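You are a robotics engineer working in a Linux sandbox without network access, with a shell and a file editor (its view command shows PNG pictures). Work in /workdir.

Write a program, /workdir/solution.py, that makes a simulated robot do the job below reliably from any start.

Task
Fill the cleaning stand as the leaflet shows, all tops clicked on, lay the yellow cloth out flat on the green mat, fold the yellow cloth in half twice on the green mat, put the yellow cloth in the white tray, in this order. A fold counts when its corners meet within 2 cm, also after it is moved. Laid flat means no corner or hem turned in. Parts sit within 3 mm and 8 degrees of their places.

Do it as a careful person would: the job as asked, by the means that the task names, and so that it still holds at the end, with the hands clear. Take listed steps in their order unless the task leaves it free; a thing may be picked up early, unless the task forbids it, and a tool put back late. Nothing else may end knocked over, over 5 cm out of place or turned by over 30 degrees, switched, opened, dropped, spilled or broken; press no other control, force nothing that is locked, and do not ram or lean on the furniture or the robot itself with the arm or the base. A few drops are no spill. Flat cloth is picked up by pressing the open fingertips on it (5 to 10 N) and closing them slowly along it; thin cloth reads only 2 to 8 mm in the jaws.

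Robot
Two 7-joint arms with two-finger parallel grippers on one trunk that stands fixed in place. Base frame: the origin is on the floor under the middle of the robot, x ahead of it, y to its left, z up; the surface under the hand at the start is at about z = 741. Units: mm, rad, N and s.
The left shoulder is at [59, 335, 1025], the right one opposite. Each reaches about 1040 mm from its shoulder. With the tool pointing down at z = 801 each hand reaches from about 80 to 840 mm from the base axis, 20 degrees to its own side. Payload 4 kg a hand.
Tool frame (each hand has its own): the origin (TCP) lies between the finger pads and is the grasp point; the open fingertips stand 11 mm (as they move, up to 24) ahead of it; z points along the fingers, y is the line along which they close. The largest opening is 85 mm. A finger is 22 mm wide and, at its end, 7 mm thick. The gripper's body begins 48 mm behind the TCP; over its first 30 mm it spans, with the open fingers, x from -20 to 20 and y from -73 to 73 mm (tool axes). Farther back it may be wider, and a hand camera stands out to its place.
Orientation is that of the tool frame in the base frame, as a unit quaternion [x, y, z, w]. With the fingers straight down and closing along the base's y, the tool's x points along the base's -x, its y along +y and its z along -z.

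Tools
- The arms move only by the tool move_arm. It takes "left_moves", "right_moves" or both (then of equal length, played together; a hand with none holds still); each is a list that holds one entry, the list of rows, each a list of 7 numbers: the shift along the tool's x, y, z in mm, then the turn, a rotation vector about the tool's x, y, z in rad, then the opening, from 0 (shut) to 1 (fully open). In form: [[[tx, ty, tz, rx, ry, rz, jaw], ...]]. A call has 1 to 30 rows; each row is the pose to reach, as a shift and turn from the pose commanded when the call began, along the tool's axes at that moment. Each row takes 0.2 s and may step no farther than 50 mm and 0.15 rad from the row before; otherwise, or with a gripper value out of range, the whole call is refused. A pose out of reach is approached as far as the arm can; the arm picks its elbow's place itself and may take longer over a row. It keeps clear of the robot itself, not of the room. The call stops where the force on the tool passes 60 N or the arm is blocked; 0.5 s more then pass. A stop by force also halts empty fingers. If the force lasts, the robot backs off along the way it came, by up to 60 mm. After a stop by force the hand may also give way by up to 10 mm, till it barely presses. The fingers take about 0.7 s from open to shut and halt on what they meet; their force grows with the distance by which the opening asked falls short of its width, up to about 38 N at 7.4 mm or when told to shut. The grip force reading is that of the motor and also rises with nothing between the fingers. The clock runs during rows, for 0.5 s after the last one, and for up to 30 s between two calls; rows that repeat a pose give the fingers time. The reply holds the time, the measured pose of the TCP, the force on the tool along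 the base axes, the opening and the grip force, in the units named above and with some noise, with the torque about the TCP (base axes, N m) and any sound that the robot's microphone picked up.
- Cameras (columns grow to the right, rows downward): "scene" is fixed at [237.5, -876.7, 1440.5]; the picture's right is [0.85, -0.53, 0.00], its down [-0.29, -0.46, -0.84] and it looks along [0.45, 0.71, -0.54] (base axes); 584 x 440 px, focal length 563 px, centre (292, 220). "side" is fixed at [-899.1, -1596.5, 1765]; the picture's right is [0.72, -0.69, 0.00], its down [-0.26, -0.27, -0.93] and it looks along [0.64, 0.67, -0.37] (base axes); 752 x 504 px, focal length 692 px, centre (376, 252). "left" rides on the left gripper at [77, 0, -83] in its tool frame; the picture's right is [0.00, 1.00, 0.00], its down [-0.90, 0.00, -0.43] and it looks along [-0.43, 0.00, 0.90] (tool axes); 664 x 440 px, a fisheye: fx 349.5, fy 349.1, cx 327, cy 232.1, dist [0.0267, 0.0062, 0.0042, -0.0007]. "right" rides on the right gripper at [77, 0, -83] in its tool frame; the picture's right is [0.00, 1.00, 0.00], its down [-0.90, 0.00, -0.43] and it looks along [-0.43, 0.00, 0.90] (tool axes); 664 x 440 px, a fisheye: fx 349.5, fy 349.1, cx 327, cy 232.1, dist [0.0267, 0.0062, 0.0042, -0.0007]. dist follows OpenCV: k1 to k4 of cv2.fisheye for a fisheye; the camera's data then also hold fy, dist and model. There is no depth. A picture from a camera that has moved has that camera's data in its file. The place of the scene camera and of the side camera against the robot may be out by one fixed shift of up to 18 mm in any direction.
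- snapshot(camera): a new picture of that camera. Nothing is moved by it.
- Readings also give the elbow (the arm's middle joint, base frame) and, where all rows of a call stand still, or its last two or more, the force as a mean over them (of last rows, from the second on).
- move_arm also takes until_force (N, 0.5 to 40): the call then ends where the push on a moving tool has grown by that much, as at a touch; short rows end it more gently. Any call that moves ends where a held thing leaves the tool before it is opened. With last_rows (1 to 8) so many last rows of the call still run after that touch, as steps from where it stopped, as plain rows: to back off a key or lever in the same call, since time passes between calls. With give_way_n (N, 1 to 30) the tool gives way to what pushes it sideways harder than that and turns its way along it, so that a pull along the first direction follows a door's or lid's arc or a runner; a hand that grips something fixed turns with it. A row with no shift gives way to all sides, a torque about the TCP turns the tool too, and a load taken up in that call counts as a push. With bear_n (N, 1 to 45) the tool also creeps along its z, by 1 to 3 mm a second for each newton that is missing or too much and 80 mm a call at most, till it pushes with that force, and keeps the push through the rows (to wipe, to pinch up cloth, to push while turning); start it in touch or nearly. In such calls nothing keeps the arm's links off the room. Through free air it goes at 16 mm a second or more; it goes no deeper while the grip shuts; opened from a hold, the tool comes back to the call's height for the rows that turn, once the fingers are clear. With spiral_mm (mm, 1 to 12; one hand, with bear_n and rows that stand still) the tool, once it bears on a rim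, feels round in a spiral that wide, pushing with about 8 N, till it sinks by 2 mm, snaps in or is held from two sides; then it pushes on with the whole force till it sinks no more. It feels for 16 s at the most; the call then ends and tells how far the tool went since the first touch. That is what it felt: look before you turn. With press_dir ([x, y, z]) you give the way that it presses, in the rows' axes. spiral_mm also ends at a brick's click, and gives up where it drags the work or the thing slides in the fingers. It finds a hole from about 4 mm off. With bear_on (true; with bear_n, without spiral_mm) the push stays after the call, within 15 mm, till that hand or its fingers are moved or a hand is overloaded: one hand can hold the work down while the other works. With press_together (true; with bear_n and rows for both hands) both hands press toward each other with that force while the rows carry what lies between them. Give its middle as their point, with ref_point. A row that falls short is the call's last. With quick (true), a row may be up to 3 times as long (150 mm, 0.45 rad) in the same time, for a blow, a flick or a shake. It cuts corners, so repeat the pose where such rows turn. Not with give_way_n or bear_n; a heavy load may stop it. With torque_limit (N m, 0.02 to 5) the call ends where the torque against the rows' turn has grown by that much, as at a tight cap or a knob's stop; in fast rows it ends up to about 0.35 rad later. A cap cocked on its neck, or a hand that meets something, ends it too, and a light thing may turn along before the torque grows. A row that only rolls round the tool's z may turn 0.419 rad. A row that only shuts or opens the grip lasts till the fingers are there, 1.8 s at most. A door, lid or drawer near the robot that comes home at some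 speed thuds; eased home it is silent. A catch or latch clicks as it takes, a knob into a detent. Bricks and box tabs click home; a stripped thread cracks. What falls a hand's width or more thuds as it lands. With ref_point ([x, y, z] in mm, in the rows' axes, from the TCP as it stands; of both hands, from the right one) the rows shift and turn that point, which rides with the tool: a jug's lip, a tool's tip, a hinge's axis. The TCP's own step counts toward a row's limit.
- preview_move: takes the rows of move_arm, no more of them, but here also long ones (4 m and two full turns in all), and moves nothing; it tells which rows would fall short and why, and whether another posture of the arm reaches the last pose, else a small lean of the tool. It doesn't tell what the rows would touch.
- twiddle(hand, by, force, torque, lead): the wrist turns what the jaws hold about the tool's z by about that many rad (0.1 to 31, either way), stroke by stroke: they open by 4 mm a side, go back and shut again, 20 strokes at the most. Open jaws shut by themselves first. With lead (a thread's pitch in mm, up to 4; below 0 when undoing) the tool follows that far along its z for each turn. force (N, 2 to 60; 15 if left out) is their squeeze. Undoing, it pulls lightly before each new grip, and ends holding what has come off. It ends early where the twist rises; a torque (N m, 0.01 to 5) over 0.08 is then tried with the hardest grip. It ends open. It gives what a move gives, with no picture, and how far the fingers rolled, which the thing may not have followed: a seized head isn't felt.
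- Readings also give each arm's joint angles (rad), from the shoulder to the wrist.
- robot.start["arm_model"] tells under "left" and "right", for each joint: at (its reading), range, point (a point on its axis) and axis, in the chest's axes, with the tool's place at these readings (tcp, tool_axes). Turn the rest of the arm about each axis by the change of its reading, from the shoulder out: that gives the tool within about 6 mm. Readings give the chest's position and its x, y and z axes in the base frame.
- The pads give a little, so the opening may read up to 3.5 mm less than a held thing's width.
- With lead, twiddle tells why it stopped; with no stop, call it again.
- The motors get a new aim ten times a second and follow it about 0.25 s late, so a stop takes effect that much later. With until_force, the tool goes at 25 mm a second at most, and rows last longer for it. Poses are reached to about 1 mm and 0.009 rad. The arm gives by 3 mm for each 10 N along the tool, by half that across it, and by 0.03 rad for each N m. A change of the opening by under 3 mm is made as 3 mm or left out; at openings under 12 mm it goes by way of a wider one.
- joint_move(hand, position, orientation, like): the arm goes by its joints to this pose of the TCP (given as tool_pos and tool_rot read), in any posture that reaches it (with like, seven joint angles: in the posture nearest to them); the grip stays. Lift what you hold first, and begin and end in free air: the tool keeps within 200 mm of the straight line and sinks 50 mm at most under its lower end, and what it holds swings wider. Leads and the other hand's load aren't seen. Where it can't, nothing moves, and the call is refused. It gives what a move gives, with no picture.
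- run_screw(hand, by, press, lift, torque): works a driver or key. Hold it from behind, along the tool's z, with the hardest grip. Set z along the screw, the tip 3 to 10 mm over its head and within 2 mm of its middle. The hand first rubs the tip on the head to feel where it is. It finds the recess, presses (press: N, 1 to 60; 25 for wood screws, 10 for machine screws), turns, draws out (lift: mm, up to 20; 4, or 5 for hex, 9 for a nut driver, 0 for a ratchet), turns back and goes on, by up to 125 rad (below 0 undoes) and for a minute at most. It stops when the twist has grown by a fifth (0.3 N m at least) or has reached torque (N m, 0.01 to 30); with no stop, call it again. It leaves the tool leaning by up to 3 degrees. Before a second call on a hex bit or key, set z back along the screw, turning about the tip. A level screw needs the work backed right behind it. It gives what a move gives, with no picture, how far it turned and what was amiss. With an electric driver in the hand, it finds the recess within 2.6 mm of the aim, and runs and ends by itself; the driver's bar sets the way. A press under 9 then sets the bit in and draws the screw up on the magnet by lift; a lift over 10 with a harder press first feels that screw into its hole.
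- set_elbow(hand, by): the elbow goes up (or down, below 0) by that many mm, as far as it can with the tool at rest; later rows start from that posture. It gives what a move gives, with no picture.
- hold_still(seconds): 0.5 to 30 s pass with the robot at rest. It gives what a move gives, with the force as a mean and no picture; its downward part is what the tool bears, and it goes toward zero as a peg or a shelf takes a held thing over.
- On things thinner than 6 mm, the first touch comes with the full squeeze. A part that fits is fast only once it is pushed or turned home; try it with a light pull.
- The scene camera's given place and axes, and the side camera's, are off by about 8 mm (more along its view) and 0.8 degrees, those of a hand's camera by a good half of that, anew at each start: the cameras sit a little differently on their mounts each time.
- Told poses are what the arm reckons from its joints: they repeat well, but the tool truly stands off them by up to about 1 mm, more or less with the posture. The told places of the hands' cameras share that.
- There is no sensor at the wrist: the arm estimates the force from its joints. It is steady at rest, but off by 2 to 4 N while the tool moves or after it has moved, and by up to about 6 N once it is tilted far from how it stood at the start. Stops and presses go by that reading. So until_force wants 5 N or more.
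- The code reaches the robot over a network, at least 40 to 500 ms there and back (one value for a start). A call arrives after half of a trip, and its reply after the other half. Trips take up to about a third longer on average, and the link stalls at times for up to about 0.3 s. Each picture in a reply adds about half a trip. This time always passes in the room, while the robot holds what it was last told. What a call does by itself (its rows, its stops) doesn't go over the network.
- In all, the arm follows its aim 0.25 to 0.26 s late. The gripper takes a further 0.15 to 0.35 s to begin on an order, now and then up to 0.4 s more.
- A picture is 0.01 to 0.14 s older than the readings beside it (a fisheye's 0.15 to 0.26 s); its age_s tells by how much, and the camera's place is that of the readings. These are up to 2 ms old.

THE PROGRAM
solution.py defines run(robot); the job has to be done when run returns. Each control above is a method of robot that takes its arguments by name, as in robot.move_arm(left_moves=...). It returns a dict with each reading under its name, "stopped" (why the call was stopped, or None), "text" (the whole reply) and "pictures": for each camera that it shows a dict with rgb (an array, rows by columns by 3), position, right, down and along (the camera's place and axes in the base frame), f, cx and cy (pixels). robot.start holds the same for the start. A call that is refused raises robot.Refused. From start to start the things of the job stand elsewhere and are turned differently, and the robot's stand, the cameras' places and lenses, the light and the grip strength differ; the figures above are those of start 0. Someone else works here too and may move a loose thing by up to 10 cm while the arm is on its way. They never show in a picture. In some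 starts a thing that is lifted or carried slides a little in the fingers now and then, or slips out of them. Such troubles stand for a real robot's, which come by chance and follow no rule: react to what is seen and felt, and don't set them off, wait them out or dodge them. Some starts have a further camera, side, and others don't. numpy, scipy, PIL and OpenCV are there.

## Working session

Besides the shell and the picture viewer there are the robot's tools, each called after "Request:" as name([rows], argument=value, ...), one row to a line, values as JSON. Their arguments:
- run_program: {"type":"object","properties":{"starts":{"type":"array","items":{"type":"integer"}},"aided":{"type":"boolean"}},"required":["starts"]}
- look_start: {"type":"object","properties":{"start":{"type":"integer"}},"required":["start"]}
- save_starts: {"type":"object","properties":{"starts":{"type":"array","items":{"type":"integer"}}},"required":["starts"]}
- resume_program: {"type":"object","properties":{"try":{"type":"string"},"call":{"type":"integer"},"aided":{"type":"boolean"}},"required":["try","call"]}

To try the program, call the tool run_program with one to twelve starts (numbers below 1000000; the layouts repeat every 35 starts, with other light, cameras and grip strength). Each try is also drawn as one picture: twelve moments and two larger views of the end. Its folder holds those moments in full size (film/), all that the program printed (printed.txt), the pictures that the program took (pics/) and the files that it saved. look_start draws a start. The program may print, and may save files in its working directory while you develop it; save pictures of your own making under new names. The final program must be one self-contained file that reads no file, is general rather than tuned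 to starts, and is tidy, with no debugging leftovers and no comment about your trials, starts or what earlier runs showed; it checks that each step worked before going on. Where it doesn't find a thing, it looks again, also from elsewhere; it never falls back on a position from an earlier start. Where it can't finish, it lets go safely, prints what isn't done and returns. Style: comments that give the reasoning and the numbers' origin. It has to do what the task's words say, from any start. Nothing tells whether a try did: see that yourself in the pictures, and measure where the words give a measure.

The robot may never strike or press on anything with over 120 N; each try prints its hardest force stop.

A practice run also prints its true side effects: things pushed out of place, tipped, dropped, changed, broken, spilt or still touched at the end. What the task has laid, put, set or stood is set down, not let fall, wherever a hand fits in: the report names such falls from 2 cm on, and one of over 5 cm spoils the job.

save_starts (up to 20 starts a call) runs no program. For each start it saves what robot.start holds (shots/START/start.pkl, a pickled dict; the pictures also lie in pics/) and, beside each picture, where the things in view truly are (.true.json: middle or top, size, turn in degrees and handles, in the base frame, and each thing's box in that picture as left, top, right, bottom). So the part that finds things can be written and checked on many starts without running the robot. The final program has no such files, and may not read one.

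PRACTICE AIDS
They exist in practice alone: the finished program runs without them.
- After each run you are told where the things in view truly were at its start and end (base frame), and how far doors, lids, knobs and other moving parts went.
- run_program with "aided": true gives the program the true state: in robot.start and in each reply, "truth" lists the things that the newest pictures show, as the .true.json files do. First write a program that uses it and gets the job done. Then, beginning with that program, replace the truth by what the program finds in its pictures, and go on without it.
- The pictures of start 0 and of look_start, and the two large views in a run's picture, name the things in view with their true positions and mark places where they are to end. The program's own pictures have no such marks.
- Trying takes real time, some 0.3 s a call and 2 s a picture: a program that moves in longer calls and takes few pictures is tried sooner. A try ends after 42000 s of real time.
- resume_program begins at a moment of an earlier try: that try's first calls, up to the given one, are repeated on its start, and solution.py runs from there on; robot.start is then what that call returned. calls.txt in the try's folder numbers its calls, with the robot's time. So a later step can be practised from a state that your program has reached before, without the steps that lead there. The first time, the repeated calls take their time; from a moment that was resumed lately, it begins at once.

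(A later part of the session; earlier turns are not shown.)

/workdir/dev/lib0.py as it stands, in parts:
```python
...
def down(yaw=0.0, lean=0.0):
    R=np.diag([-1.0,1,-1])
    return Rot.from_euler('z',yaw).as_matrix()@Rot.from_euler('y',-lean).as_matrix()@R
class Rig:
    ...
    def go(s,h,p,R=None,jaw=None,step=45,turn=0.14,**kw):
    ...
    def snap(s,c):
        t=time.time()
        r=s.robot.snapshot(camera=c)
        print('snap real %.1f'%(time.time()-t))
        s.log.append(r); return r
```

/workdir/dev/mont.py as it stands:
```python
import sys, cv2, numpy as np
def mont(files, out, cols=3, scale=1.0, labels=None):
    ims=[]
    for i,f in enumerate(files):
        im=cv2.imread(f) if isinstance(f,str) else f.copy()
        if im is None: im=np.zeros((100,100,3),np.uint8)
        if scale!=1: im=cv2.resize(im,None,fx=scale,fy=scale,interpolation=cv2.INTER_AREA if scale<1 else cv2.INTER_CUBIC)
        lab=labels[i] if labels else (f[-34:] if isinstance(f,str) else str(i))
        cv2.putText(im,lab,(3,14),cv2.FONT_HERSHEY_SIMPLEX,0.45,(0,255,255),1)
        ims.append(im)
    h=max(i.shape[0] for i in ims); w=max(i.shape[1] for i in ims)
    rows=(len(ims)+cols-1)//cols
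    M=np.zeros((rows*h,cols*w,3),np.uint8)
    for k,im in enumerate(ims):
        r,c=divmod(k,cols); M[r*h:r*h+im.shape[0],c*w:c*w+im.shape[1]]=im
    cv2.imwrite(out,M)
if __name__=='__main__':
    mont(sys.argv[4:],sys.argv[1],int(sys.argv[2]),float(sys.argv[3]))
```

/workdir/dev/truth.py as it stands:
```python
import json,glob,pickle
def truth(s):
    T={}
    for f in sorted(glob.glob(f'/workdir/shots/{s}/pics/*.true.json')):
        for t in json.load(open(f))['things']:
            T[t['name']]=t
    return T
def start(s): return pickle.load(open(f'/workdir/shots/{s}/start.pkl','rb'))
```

View /workdir/view/a.png

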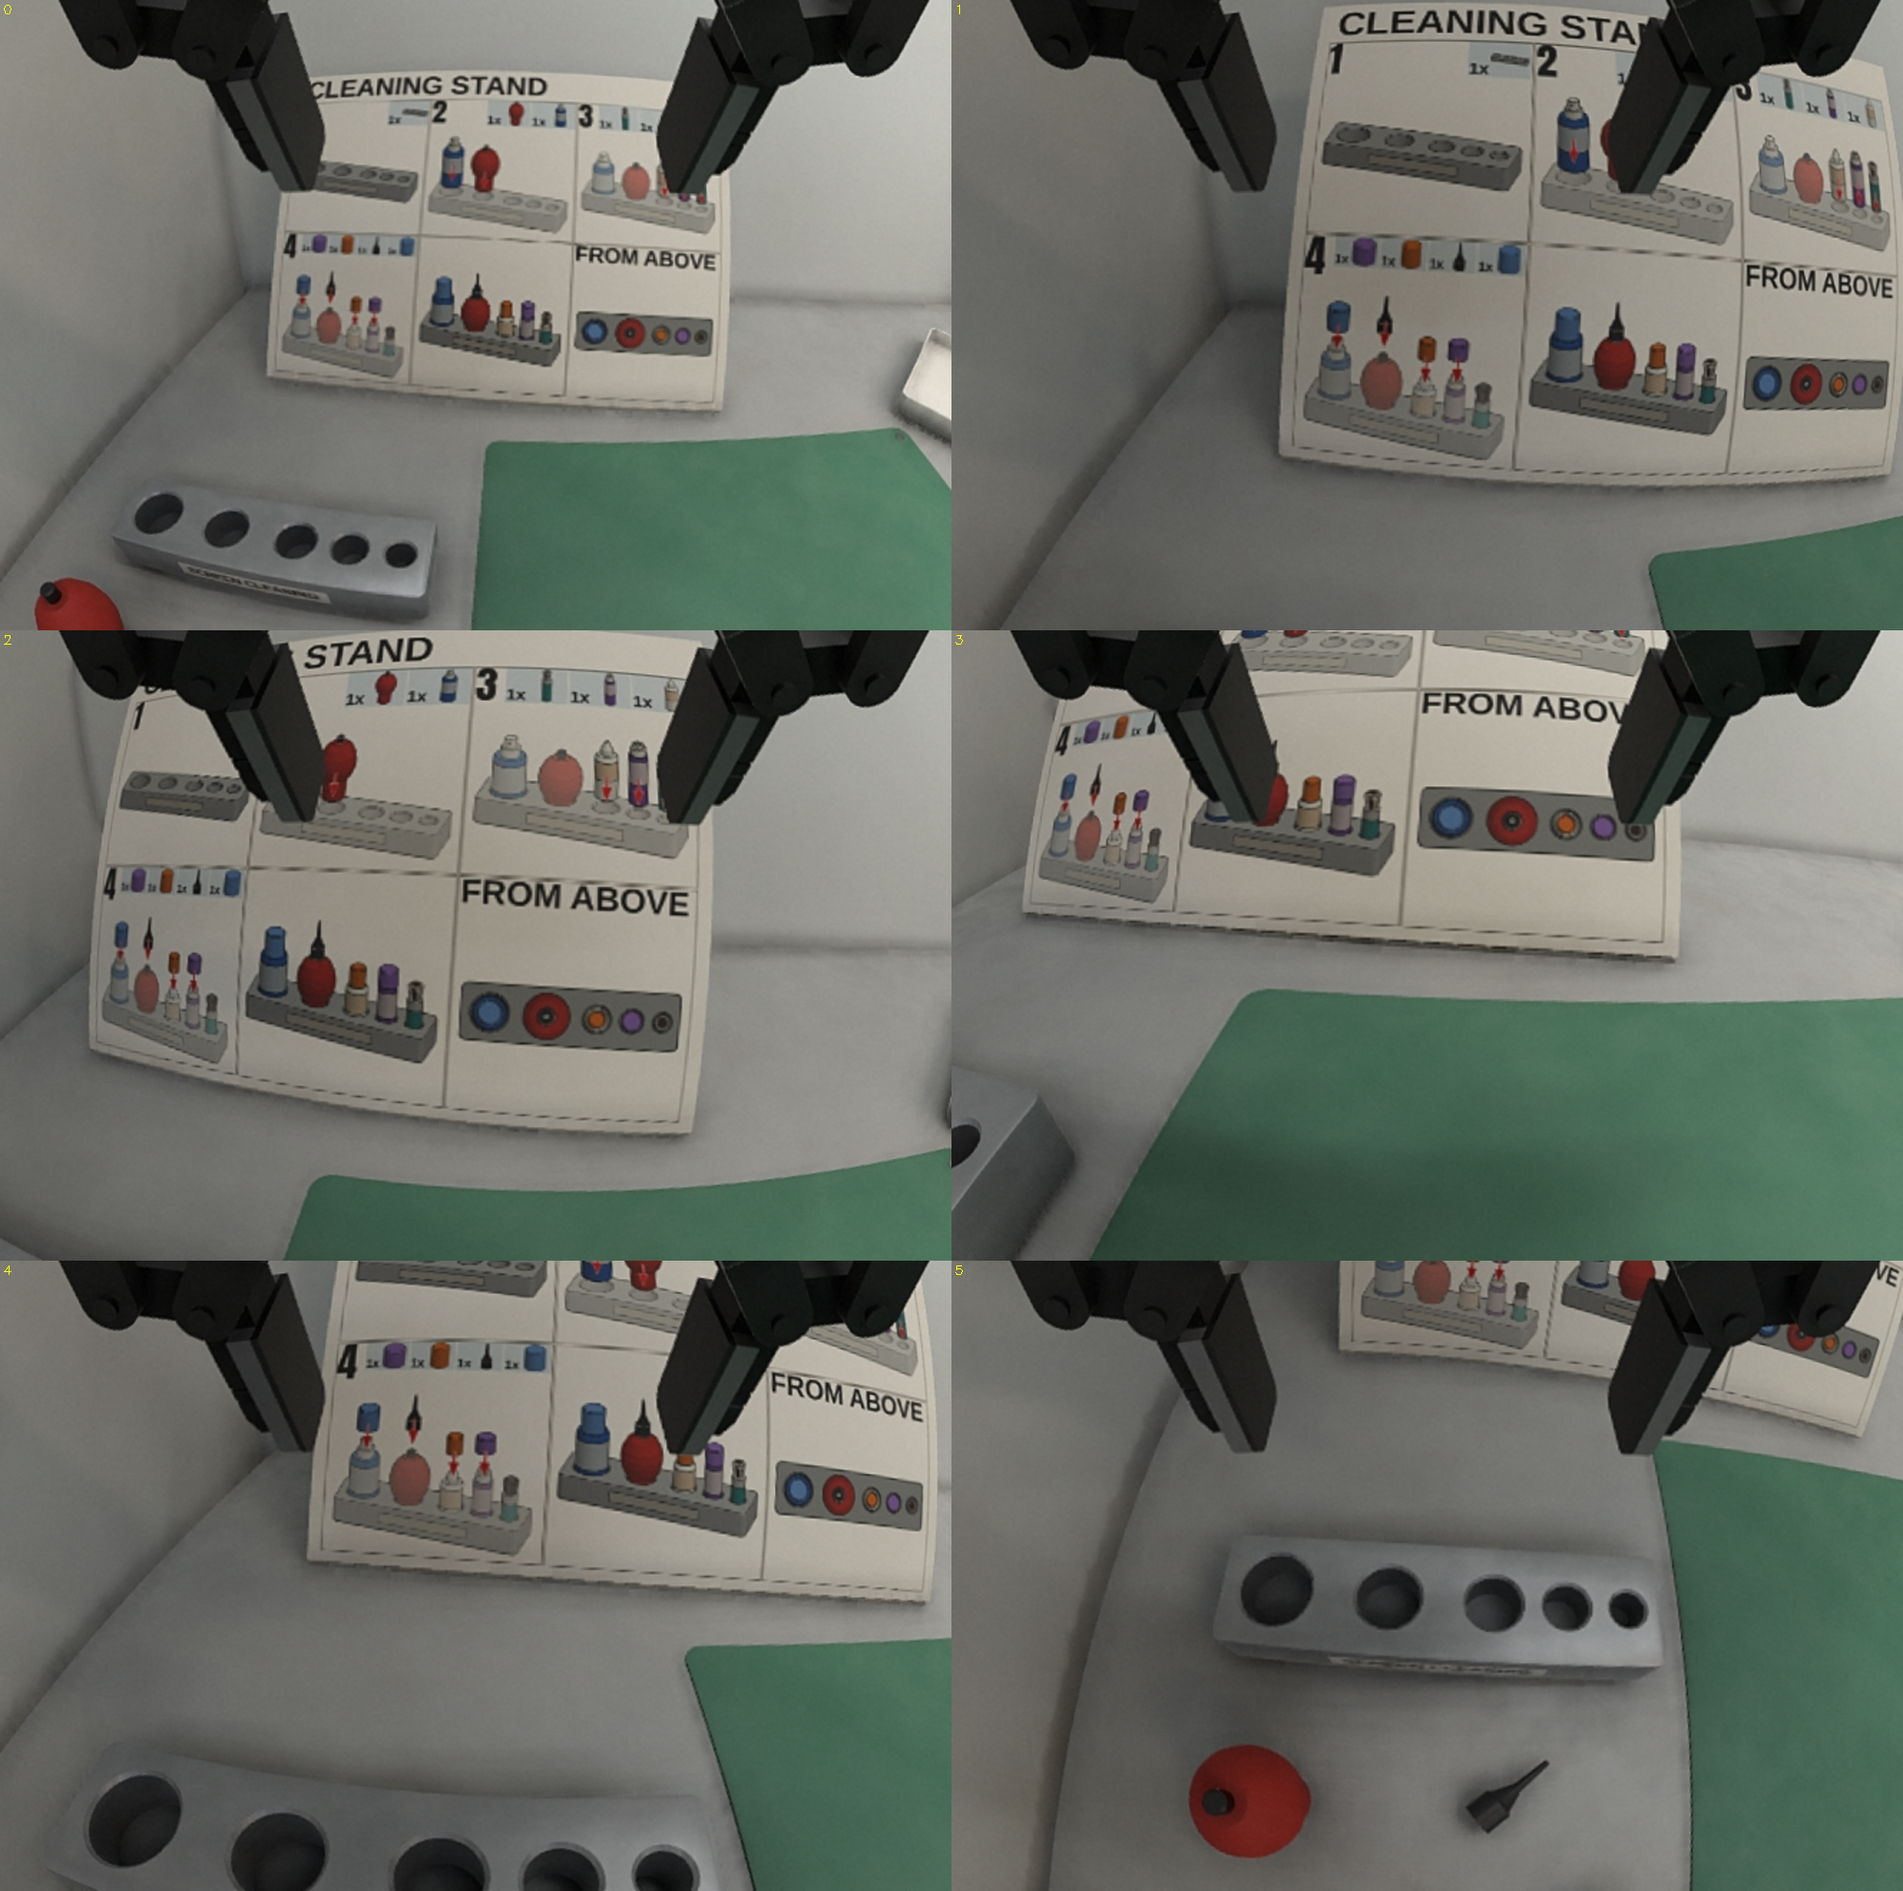

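View /workdir/view/b.png

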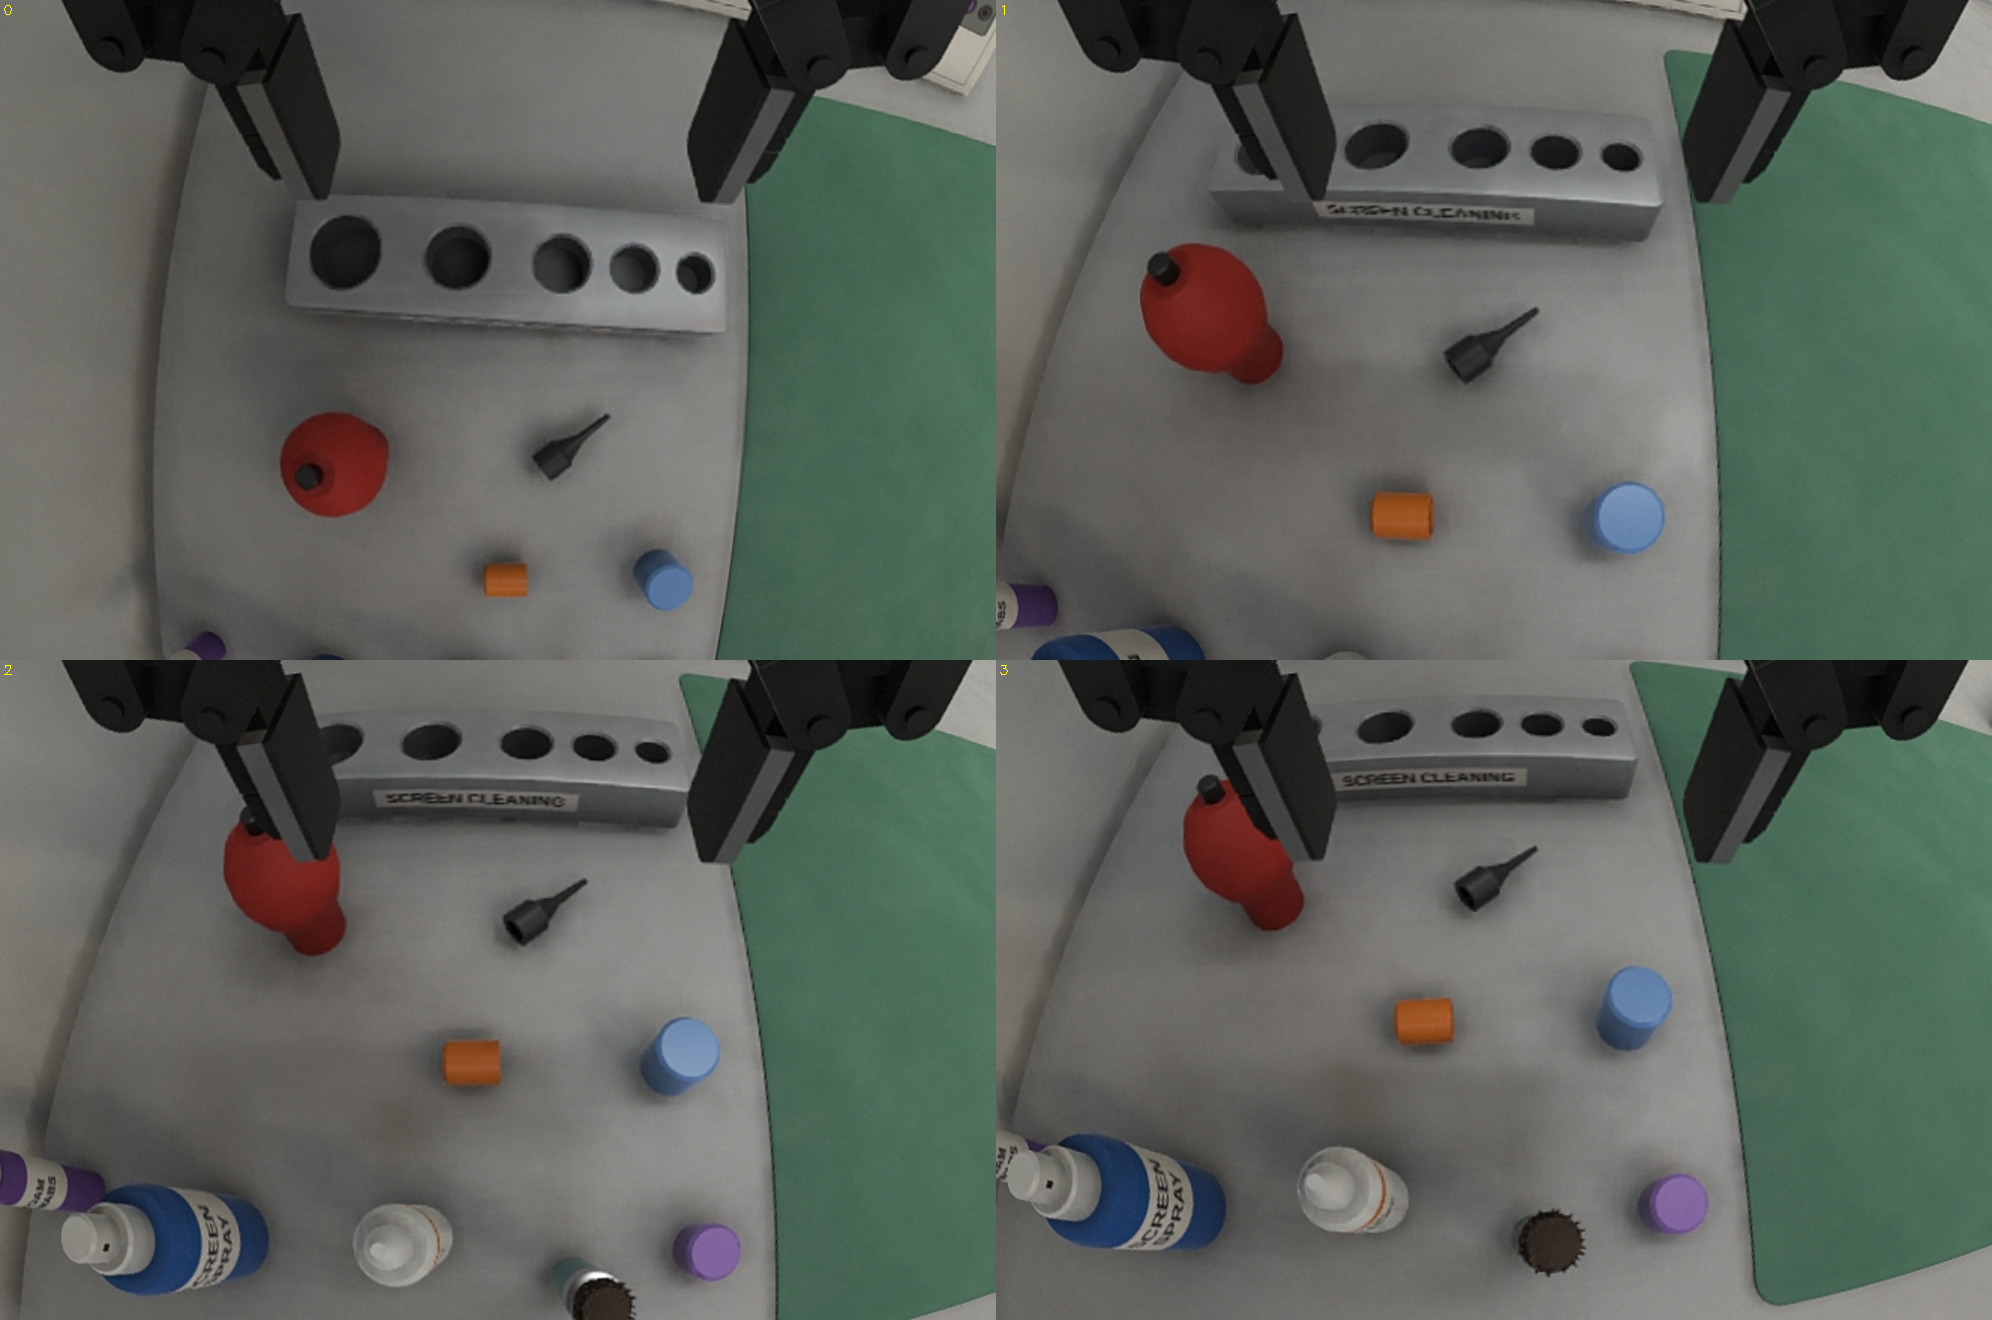

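```bash
cd /workdir
cat > dev/logwrap.py <<'E'

# ---- dev logging wrapper
import pickle as _pk, time as _tm, traceback as _tb
class _Log:
    def __init__(s,robot):
        s._r=robot; s.start=robot.start; s.Refused=robot.Refused; s.log=[('start',{},s._strip(robot.start))]; s.truth={}; s._tr(robot.start)
    def _tr(s,r):
        t=r.get('truth')
        if t:
            for x in (t['things'] if isinstance(t,dict) else t): s.truth[x['name']]=x
    def _strip(s,r):
        r=dict(r); r['pictures']={c:{k:v for k,v in p.items() if k!='rgb'} for c,p in (r.get('pictures') or {}).items()}; return r
    def __getattr__(s,n):
        f=getattr(s._r,n)
        def call(**kw):
            t=_tm.time()
            try: r=f(**kw)
            except s.Refused as e:
                s.log.append((n,kw,{'refused':str(e)})); raise
            q=s._strip(r); q['real']=_tm.time()-t; s.log.append((n,kw,q)); s._tr(r); return r
        return call
_print=print
_L=[None]
def print(*a):
    _print('[%d]'%(len(_L[0].log)-1) if _L[0] else '',*a)
def run(robot):
    L=_Log(robot); _L[0]=L; t=_tm.time()
    try: main(L)
    except Exception: _print(_tb.format_exc())
    finally:
        _pk.dump(L.log,open('log.pkl','wb')); _print('real time %.0f'%(_tm.time()-t))
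E
cat dev/lib0.py dev/logwrap.py > solution.py; cat >> solution.py <<'E'
def main(robot):
    g=Rig(robot)
    def jm(h,p,R,like):
        try:
            r=robot.joint_move(hand=h,position=list(p),orientation=list(Rot.from_matrix(R).as_quat()),like=like); g.last=r
            print('jm',r[h+'_tool_pos'],r[h+'_joint angles'],r[h+'_elbow'],r['time_s'],r['stopped'])
        except robot.Refused as e: print('refused',e)
    jm('left',[500,250,1000],down(np.pi),[0.2,0.4,0,1.5,0,1.25,0])
    print(g.last['text'])
    jm('right',[500,-350,1000],down(np.pi),[0.0,0.4,0,1.5,0,1.25,0])
    print(robot.preview_move(left_moves=[[[0,0,100,0,0,0,1],[0,0,100,0,0,3.5,1],[600,0,100,0,0,0,1]]])['text'])
    rng=np.random.default_rng(0)
    for h,c in (('left',[560,180,980]),('right',[560,-350,980])):
        for k in range(14):
            g.go(h,np.array(c)+rng.uniform(-1,1,3)*[120,120,60],down(np.pi+rng.uniform(-1,1)*(k>3),rng.uniform(-.5,.5)*(k>7)))
            print(g.last[h+'_joint angles'],g.last[h+'_elbow'])
        for k in range(2):
            g.last=robot.move_arm(**{h+'_moves':[[[0,0,0,0,0,0,1]]*10]}); print('still',g.last[h+'_joint angles'],g.last[h+'_elbow'])
    jm('left',[500,250,1000],down(np.pi),[1.2,0.6,1.0,1.5,0,1.25,0])
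    for k in range(3):
        g.go('left',[500,250,900+100*(k%2)]); print(g.last['left_joint angles'],g.last['left_elbow'])
    jm('left',[500,250,1000],down(np.pi),[0.8,0.5,0.6,1.5,-0.3,1.25,0])
    for j in (0.75,0.5,0.25,0.1,0.0):
        g.go('left',[500,250,1000],jaw=j);g.go('left',[500,250,1000],jaw=j); g.snap('left'); print(g.last['left_gripper_force'])
    g.snap('scene'); g.snap('side')
E
```

```text
(no output)
```

Request:
run_program(starts=[1])

```text
start 1: the program ran to its end; ended at 122 s after 57 calls; force stops 0; side effects: none; picture: runs/004_start1/film.png
truly, at the start (base frame, mm): screen spray bottle middle [509.0, 422.0, 779.0], turned -73.0 degrees; dust blower bulb middle [516.0, 265.0, 776.0], turned -130.0 degrees; glue remover bottle middle [427.0, 496.0, 769.0], turned 167.0 degrees; swab tube middle [544.0, 377.0, 772.0], turned -44.0 degrees; lens brush middle [588.0, 294.0, 770.0], turned -103.0 degrees; spray cap middle [601.0, 369.0, 748.0], turned -54.0 degrees; blower nozzle middle [567.0, 494.0, 743.0], turned -120.0 degrees; dropper cap middle [430.0, 265.0, 744.0], turned -1.0 degrees; swab cap middle [408.0, 319.0, 744.0], turned 169.0 degrees; yellow cloth middle [592.0, -299.0, 753.0], its own corners [[651.0, -238.0, 746.0], [662.0, -316.0, 737.0], [543.0, -359.0, 736.0], [497.0, -226.0, 736.0]], 28% lying open; green mat top [636.0, 48.0, 737.0], turned -83.0 degrees; tray top [946.0, -234.0, 739.0], turned -58.0 degrees; cleaning stand middle [668.0, 384.0, 750.0], turned -83.0 degrees; leaflet middle [935.0, 308.0, 868.0], turned -81.0 degrees
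truly, at the end (base frame, mm): screen spray bottle middle [509.0, 422.0, 779.0], turned -73.0 degrees; dust blower bulb middle [516.0, 265.0, 776.0], turned -130.0 degrees; glue remover bottle middle [427.0, 496.0, 769.0], turned 167.0 degrees; swab tube middle [544.0, 377.0, 772.0], turned -44.0 degrees; lens brush middle [588.0, 294.0, 770.0], turned -103.0 degrees; spray cap middle [601.0, 369.0, 748.0], turned -54.0 degrees; blower nozzle middle [567.0, 494.0, 743.0], turned -120.0 degrees; dropper cap middle [430.0, 265.0, 744.0], turned -1.0 degrees; swab cap middle [408.0, 319.0, 744.0], turned 169.0 degrees; yellow cloth middle [592.0, -299.0, 753.0], its own corners [[651.0, -238.0, 746.0], [662.0, -316.0, 737.0], [543.0, -359.0, 736.0], [497.0, -226.0, 736.0]], 28% lying open; green mat top [636.0, 48.0, 737.0], turned -83.0 degrees; tray top [946.0, -234.0, 739.0], turned -58.0 degrees; cleaning stand middle [668.0, 384.0, 750.0], turned -83.0 degrees; teal mailer left inner wall middle [644.0, -567.0, 737.0], turned to 0.0 degrees (shut 90.0, open 0.0); teal mailer left wall top middle [648.0, -604.0, 737.0], turned to 0.0 degrees (shut 90.0, open 0.0)
truly, parts that move: teal mailer left inner wall turns from 90 (shut) to 0 (open) degrees: 0 at the start, 0 to 0 on the way, 0 at the end; teal mailer left wall top turns from 90 (shut) to 0 (open) degrees: 0 at the start, 0 to 0 on the way, 0 at the end; teal mailer left front ear turns from 90 (shut) to 0 (open) degrees: -0 at the start, -0 to -0 on the way, -0 at the end; teal mailer left outer wall turns from 90 (shut) to 0 (open) degrees: 0 at the start, 0 to 0 on the way, 0 at the end; teal mailer left back ear turns from 90 (shut) to 0 (open) degrees: 0 at the start, 0 to 0 on the way, 0 at the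 end
0.016, 0.379, 0.068, 1.503, -0.065, 1.051, 0.199] [216.1, -333.1, 1416.2]
[33] go right [ 539. -274.  995.] -> [539.8, -273.4, 994.4] None F [0.0, -0.5, -1.6] op 85.1 t 90.6 real 0.9 []
[33] [-0.051, 0.401, -0.147, 1.538, -0.049, 1.119, 0.859] [223.0, -343.8, 1413.0]
[34] still [-0.052, 0.401, -0.145, 1.536, -0.051, 1.119, 0.857] [223.0, -343.8, 1413.0]
[35] still [-0.052, 0.401, -0.145, 1.536, -0.051, 1.119, 0.857] [223.0, -343.8, 1413.0]
[36] jm [499.9, 249.6, 999.8] [0.749, 0.449, 0.857, 1.576, -0.351, 1.278, 0.161] [202.0, 208.2, 1401.9] 98.9 None
[37] go left [500 250 900] -> [500.4, 249.9, 900.8] None F [-1.0, 1.9, -0.8] op 85.1 t 101.1 real 1.0 []
[37] [0.7, 0.567, 0.791, 1.749, -0.466, 1.019, 0.264] [240.8, 187.0, 1376.9]
[38] go left [ 500  250 1000] -> [500.1, 250.5, 999.2] None F [-0.3, 1.4, -1.5] op 85.1 t 103.2 real 0.9 []
[38] [0.735, 0.443, 0.836, 1.578, -0.34, 1.271, 0.152] [202.0, 211.9, 1403.1]
[39] go left [500 250 900] -> [499.3, 250.1, 900.6] None F [-1.9, 1.9, -0.3] op 85.1 t 105.4 real 0.9 []
[39] [0.689, 0.562, 0.771, 1.752, -0.454, 1.012, 0.251] [240.0, 191.2, 1379.1]
[40] jm [500.6, 250.0, 1000.6] [0.623, 0.41, 0.651, 1.562, -0.255, 1.258, 0.066] [202.9, 234.9, 1408.9] 107.0 None
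[41] go left [ 500  250 1000] -> [499.7, 250.0, 1000.2] None F [-0.9, 1.4, -2.8] op 64.4 t 108.4 real 0.6 []
[42] go left [ 500  250 1000] -> [499.8, 250.2, 999.2] None F [-1.0, 1.9, -2.7] op 64.4 t 109.4 real 0.4 []
[43] snap real 1.2
[43] 0.3
[44] go left [ 500  250 1000] -> [500.6, 249.9, 1000.1] None F [-1.5, 2.4, -2.3] op 42.2 t 111.3 real 0.7 []
[45] go left [ 500  250 1000] -> [499.2, 249.1, 1000.4] None F [-1.0, 2.4, -1.8] op 42.2 t 112.3 real 0.6 []
[46] snap real 0.7
[46] 0.1
[47] go left [ 500  250 1000] -> [500.6, 250.1, 1000.0] None F [-1.2, 2.0, -1.9] op 21.1 t 114.2 real 0.7 []
[48] go left [ 500  250 1000] -> [499.9, 250.4, 1000.1] None F [-0.9, 1.8, -1.5] op 21.1 t 115.2 real 0.5 []
[49] snap real 0.7
[49] 0.1
[50] go left [ 500  250 1000] -> [499.9, 250.4, 1000.1] None F [-1.0, 1.8, -1.6] op 8.9 t 117.1 real 0.7 []
[51] go left [ 500  250 1000] -> [499.7, 249.5, 999.4] None F [-1.0, 1.5, -1.4] op 8.9 t 118.1 real 0.5 []
[52] snap real 0.8
[52] 0.1
[53] go left [ 500  250 1000] -> [500.3, 250.5, 1000.0] None F [-1.3, 1.3, -1.1] op 0.0 t 119.9 real 0.8 []
[54] go left [ 500  250 1000] -> [499.8, 249.3, 999.9] None F [-1.3, 1.1, -1.6] op 0.0 t 120.9 real 0.6 []
[55] snap real 0.8
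[55] 32.0
[56] snap real 0.5
[57] snap real 0.6
real time 63
```

```bash
cd /workdir; grep -v "^\[[0-9]*\] go\|^left_\|^right_" runs/004_start1/printed.txt | head -24 | cut -c1-700; python3 -c "
import sys,glob; sys.path.insert(0,'dev')
from mont import *
f=sorted(glob.glob('runs/004_start1/pics/*.png'))[4:]
mont([f[i] for i in (1,2,4,5,6)],'view/a.png',3,0.8)
"
```

```text
[1] jm [500.2, 250.1, 1000.1] [0.251, 0.368, 0.108, 1.552, -0.042, 1.223, -0.138] [209.1, 296.9, 1417.1] 8.6 None
[1] time_s: 8.6
chest position: [-0.0, -0.1, 1024.8]
chest axes: [[1.0, 0.0, 0.0], [0.0, 1.0, 0.0], [0.0, 0.0, 1.0]]
[2] jm [499.7, -349.9, 1000.0] [-0.033, 0.353, 0.021, 1.576, -0.007, 1.213, 0.058] [205.0, -340.0, 1420.2] 16.5 None
[3] left hand would fall short: row 3 (row 3: joint 4 at its end (1 is at the shoulder); short by 332.0 mm and 1.937 rad; no clear posture reaches the last pose from here)
[4] [0.405, 0.712, 0.082, 1.21, -0.061, 1.222, -0.325] [315.0, 225.8, 1343.1]
[5] [0.243, 0.785, 0.093, 0.799, -0.059, 1.559, -0.171] [350.0, 263.9, 1321.9]
[6] [0.461, 0.878, 0.089, 0.569, -0.066, 1.696, -0.41] [352.9, 191.0, 1293.0]
[7] [0.216, 0.333, 0.098, 1.658, -0.037, 1.15, -0.112] [195.9, 306.0, 1421.9]
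[8] [0.623, 0.384, 0.105, 1.527, -0.042, 1.234, -0.803] [192.0, 241.8, 1415.0]
[9] [0.195, 0.403, 0.208, 1.382, -0.089, 1.367, -0.353] [224.0, 302.9, 1411.0]
[10] [0.401, 0.71, 0.185, 1.183, -0.127, 1.257, -0.672] [316.2, 227.0, 1343.0]
[11] [0.513, 0.436, 0.297, 1.375, -0.124, 1.354, -1.084] [219.0, 246.9, 1404.9]
[12] [0.363, 0.532, 0.014, 1.318, -0.007, 1.176, -0.024] [262.0, 258.9, 1387.0]
[13] [0.407, 1.096, 0.101, 0.223, 0.021, 2.035, 0.389] [406.1, 186.1, 1216.0]
[14] [0.305, 0.644, -0.019, 1.028, -0.072, 1.333, 0.567] [302.1, 259.2, 1361.1]
[15] [0.274, 0.089, -0.019, 1.977, -0.18, 0.641, 0.368] [98.0, 325.2, 1444.1]
[16] [0.705, 0.515, 0.298, 1.597, -0.035, 0.887, -0.588] [223.1, 199.2, 1390.0]
[17] [0.532, 0.408, 0.169, 1.464, -0.024, 0.887, -0.11] [208.0, 249.1, 1410.2]
[18] still [0.532, 0.408, 0.169, 1.464, -0.024, 0.887, -0.11] [208.0, 249.1, 1410.2]
[19] still [0.532, 0.408, 0.169, 1.464, -0.024, 0.887, -0.11] [208.0, 249.1, 1410.2]
[20] [0.152, 0.597, 0.0, 1.265, 0.0, 1.279, -0.148] [295.1, -300.0, 1372.9]
[21] [0.024, 0.422, 0.012, 1.339, -0.005, 1.379, -0.019] [233.2, -330.9, 1407.9]
```

View /workdir/view/a.png

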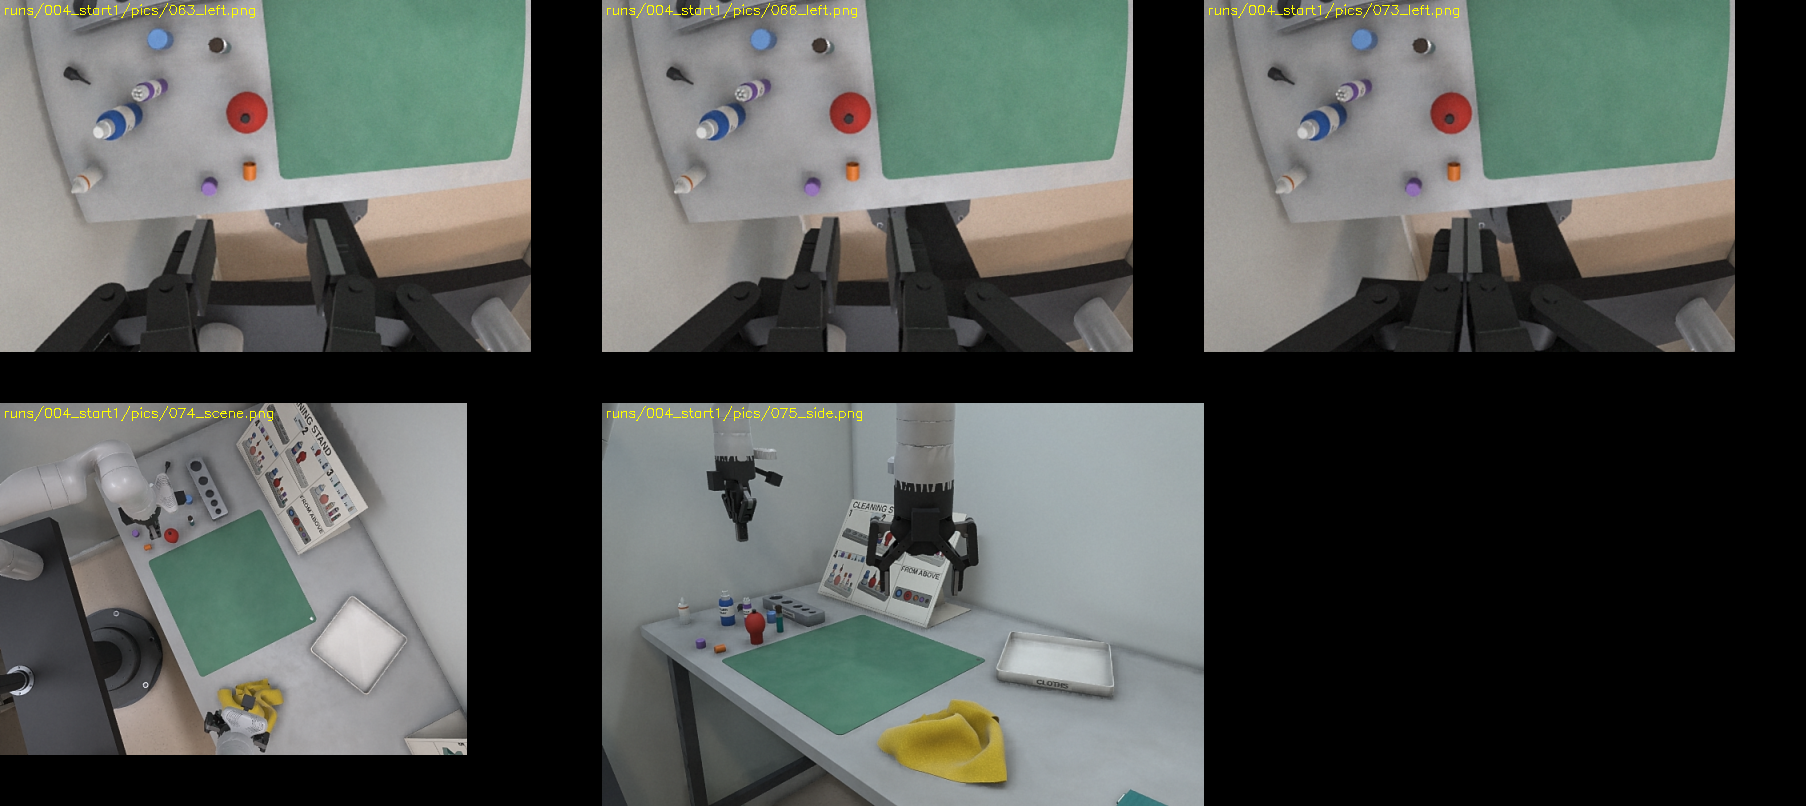

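```bash
cd /workdir; cat > dev/kin0.py <<'E'
import numpy as np, pickle, sys
from scipy.spatial.transform import Rotation as Rot
def rod(a,t):
    K=np.array([[0,-a[2],a[1]],[a[2],0,-a[0]],[-a[1],a[0],0]]); return np.eye(3)+np.sin(t)*K+(1-np.cos(t))*K@K
class Arm:
    def __init__(s,m,chest):
        s.at=np.array(m['at']); s.P=np.array(m['point'])+chest; A=np.array(m['axis']); s.A=A/np.linalg.norm(A,axis=1)[:,None]
        s.tcp=np.array(m['tcp'])+chest; s.R=Rot.from_matrix(np.array(m['tool_axes']).T).as_matrix(); s.lim=np.array(m['range'])
    def fk(s,q):
        R=np.eye(3); t=np.zeros(3); P=[];A=[]
        for i in range(7):
            P.append(R@s.P[i]+t); A.append(R@s.A[i]); Q=rod(s.A[i],q[i]-s.at[i]); t=t+R@(s.P[i]-Q@s.P[i]); R=R@Q
        return R@s.tcp+t,R@s.R,np.array(P),np.array(A)
    def step(s,q,p,R,it=5):
        for _ in range(it):
            p0,R0,P,A=s.fk(q)
            J=np.vstack([np.cross(A,p0-P).T/1000,A.T]); e=np.r_[(p-p0)/1000,Rot.from_matrix(R@R0.T).as_rotvec()]
            q=q+J.T@np.linalg.solve(J@J.T+1e-5*np.eye(6),e)
        return q
if __name__=='__main__':
    L=pickle.load(open(sys.argv[1],'rb')); st=L[0][2]
    np.set_printoptions(precision=3,suppress=True,linewidth=200)
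    for h in ('left','right'):
        a=Arm(st['arm_model'][h],np.array(st['chest position'])); prev=st
        print(a.fk(np.zeros(7))[2], a.fk(np.zeros(7))[0])
        for n,kw,r in L[1:]:
            if h+'_tool_pos' not in r: continue
            if n=='move_arm' and h+'_moves' in kw:
                q=np.array(prev[h+'_joint angles']); q1=np.array(r[h+'_joint angles'])
                p0,R0,_,_=a.fk(q); p1,R1,_,_=a.fk(q1); w=Rot.from_matrix(R0.T@R1).as_rotvec()
                if np.linalg.norm(p1-p0)>5:
                    for k in np.linspace(0,1,30): q=a.step(q,p0+k*(p1-p0),R0@Rot.from_rotvec(w*k).as_matrix())
                    print(h,'fkerr',p1-r[h+'_tool_pos'],'dq3 actual %.3f pred %.3f'%(q1[2]-prev[h+'_joint angles'][2],q[2]-prev[h+'_joint angles'][2]),q1[2],len(kw[h+'_moves'][0]),round(r['time_s']-prev['time_s'],1))
            prev=r
E
python3 dev/kin0.py runs/004_start1/log.pkl
```

```text
[[  60.     329.9    896.4  ]
 [  60.     335.308 1024.8  ]
 [  60.064  341.623 1235.175]
 [  60.06   335.281 1445.603]
 [  60.12   328.947 1653.98 ]
 [  60.155  328.791 1759.922]
 [  60.125  328.507 1927.322]] [  60.107  328.504 2069.422]
left fkerr [-0.131 -0.52  -0.023] dq3 actual -0.026 pred -0.020 0.082 4 2.7
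left fkerr [ 0.105 -0.025  0.44 ] dq3 actual 0.011 pred 0.013 0.093 3 2.1
left fkerr [ 0.016 -0.547 -0.219] dq3 actual -0.004 pred 0.000 0.089 4 1.6
left fkerr [0.051 0.481 0.241] dq3 actual 0.009 pred 0.017 0.098 6 2.3
left fkerr [-0.415 -0.404  0.112] dq3 actual 0.007 pred -0.025 0.105 5 2.5
left fkerr [-0.188  0.025  0.149] dq3 actual 0.103 pred 0.113 0.208 6 2.8
left fkerr [0.82  0.465 0.773] dq3 actual -0.023 pred -0.016 0.185 5 2.5
left fkerr [0.292 0.182 0.373] dq3 actual 0.112 pred 0.113 0.297 3 2.2
left fkerr [0.286 0.152 0.297] dq3 actual -0.283 pred -0.276 0.014 9 3.3
left fkerr [0.391 0.095 0.17 ] dq3 actual 0.087 pred -0.010 0.101 5 2.1
left fkerr [ 0.426 -0.272 -0.322] dq3 actual -0.120 pred -0.117 -0.019 4 2.5
left fkerr [ 0.295 -0.874  0.656] dq3 actual 0.000 pred 0.011 -0.019 4 1.8
left fkerr [-0.263 -1.135 -0.119] dq3 actual 0.317 pred 0.192 0.298 6 2.8
left fkerr [0.055 0.233 0.415] dq3 actual -0.129 pred -0.121 0.169 4 2.3
left fkerr [0.563 0.251 0.674] dq3 actual -0.066 pred -0.069 0.791 3 2.2
left fkerr [-0.312  0.451 -0.245] dq3 actual 0.045 pred 0.070 0.836 3 2.1
left fkerr [ 0.565  0.06  -0.139] dq3 actual -0.065 pred -0.068 0.771 3 2.2
[[  60.    -330.1    896.4  ]
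 [  59.992 -335.501 1024.8  ]
 [  60.044 -341.802 1235.214]
 [  59.96  -335.466 1445.557]
 [  59.925 -329.099 1654.012]
 [  59.966 -328.88  1760.012]
 [  60.003 -328.725 1927.512]] [  60.028 -328.738 2069.512]
right fkerr [0.212 0.57  0.206] dq3 actual -0.021 pred -0.020 0.0 4 2.4
right fkerr [ 0.26  -0.176  0.547] dq3 actual 0.012 pred 0.014 0.012 3 2.1
right fkerr [-0.823 -0.211 -0.238] dq3 actual 0.011 pred 0.010 0.023 3 2.2
right fkerr [-0.077  0.277 -0.028] dq3 actual -0.004 pred -0.004 0.019 2 1.9
right fkerr [0.255 0.208 0.341] dq3 actual -0.159 pred -0.158 -0.14 6 2.0
right fkerr [0.301 0.538 0.035] dq3 actual -0.005 pred -0.007 -0.145 6 2.8
right fkerr [ 0.377 -0.029 -0.281] dq3 actual -0.042 pred -0.043 -0.187 3 2.2
right fkerr [0.186 0.409 0.182] dq3 actual 0.384 pred 0.381 0.197 13 3.4
right fkerr [-0.091 -0.38   0.585] dq3 actual -0.024 pred -0.026 0.173 3 2.2
right fkerr [-0.714  0.085 -0.301] dq3 actual -0.560 pred -0.561 -0.387 13 4.1
right fkerr [-0.492  0.173 -0.712] dq3 actual 0.275 pred 0.267 -0.112 5 2.5
right fkerr [ 0.225 -0.168 -0.271] dq3 actual 0.407 pred 0.147 0.295 7 3.0
right fkerr [-0.15   0.687 -0.578] dq3 actual -0.227 pred -0.224 0.068 7 2.2
right fkerr [-0.911  0.894 -0.032] dq3 actual -0.215 pred -0.211 -0.147 6 2.0
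```

```bash
cd /workdir
cat >> dev/lib0.py <<'E'
    def jm(s,h,p,R,like):
        try:
            r=s.robot.joint_move(hand=h,position=list(p),orientation=list(Rot.from_matrix(R).as_quat()),like=like); s.last=r
            print('jm',r[h+'_tool_pos'],r[h+'_joint angles'],r[h+'_elbow'],r['time_s'],r['stopped'])
        except s.robot.Refused as e: print('refused',e)
    def rows(s,h,rows,**kw):
        r=s.robot.move_arm(**{h+'_moves':[[[float(x) for x in w] for w in rows]]},**kw); s.last=r; s.jaw[h]=rows[-1][6]
        print('rows',r[h+'_tool_pos'],r['stopped'],'F',r[h+'_contact_force'],'op',r[h+'_opening'],r[h+'_gripper_force'],'t',r['time_s'],{k:v for k,v in r.items() if k not in s.robot.start and 'allow' not in k})
        return r
E
cat dev/lib0.py dev/logwrap.py > solution.py; cat >> solution.py <<'E'
def main(robot):
    g=Rig(robot)
    def cl():
        t=robot.truth['yellow cloth']; print('CLOTH',t)
    g.jm('left',[560,300,1000],down(np.pi),[0.2,0.4,0,1.5,0,1.25,0])
    g.jm('right',[600,-300,950],down(np.pi),[0.0,0.4,0,1.5,0,1.25,0]); g.snap('right'); cl()
    c=np.array([497,-226,736.]); 
    p=c+[14,-16,0]
    g.go('right',p+[0,0,100],jaw=0.5); g.snap('right')
    g.go('right',p+[0,0,45]); g.snap('right')
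    g.go('right',p+[0,0,10],step=5,until_force=6)
    g.rows('right',[[0,0,0,0,0,0,j] for j in [0.5,0.5]+list(np.linspace(0.5,0,10))+[0,0]],bear_n=7); g.snap('right')
    g.go('right',p+[0,0,150]); g.snap('right'); g.snap('side'); cl()
    g.go('right',[560,-100,1230]); 
    Rl=Rot.from_euler('x',-1.1).as_matrix()@down(-np.pi/2)
    g.jm('left',[560,230,980],Rl,[0.2,0.4,0,1.5,0,1.25,0])
    g.snap('side'); g.snap('left'); g.snap('right'); cl()
    for a in (-1,-2,1,2):
        g.go('right',[560,-100,1230],down(np.pi+a)); g.snap('left'); cl()
    g.jm('left',[560,350,1100],down(np.pi),[0.2,0.4,0,1.5,0,1.25,0])
    g.go('right',[630,150,1200],down(np.pi)); 
    g.go('right',[630,-200,790],down(np.pi),step=25); g.snap('side'); g.snap('scene'); cl()
    g.go('left',[650,50,1000]); g.snap('left')
    print(g.last['text'])
E
```

```text
(no output)
```

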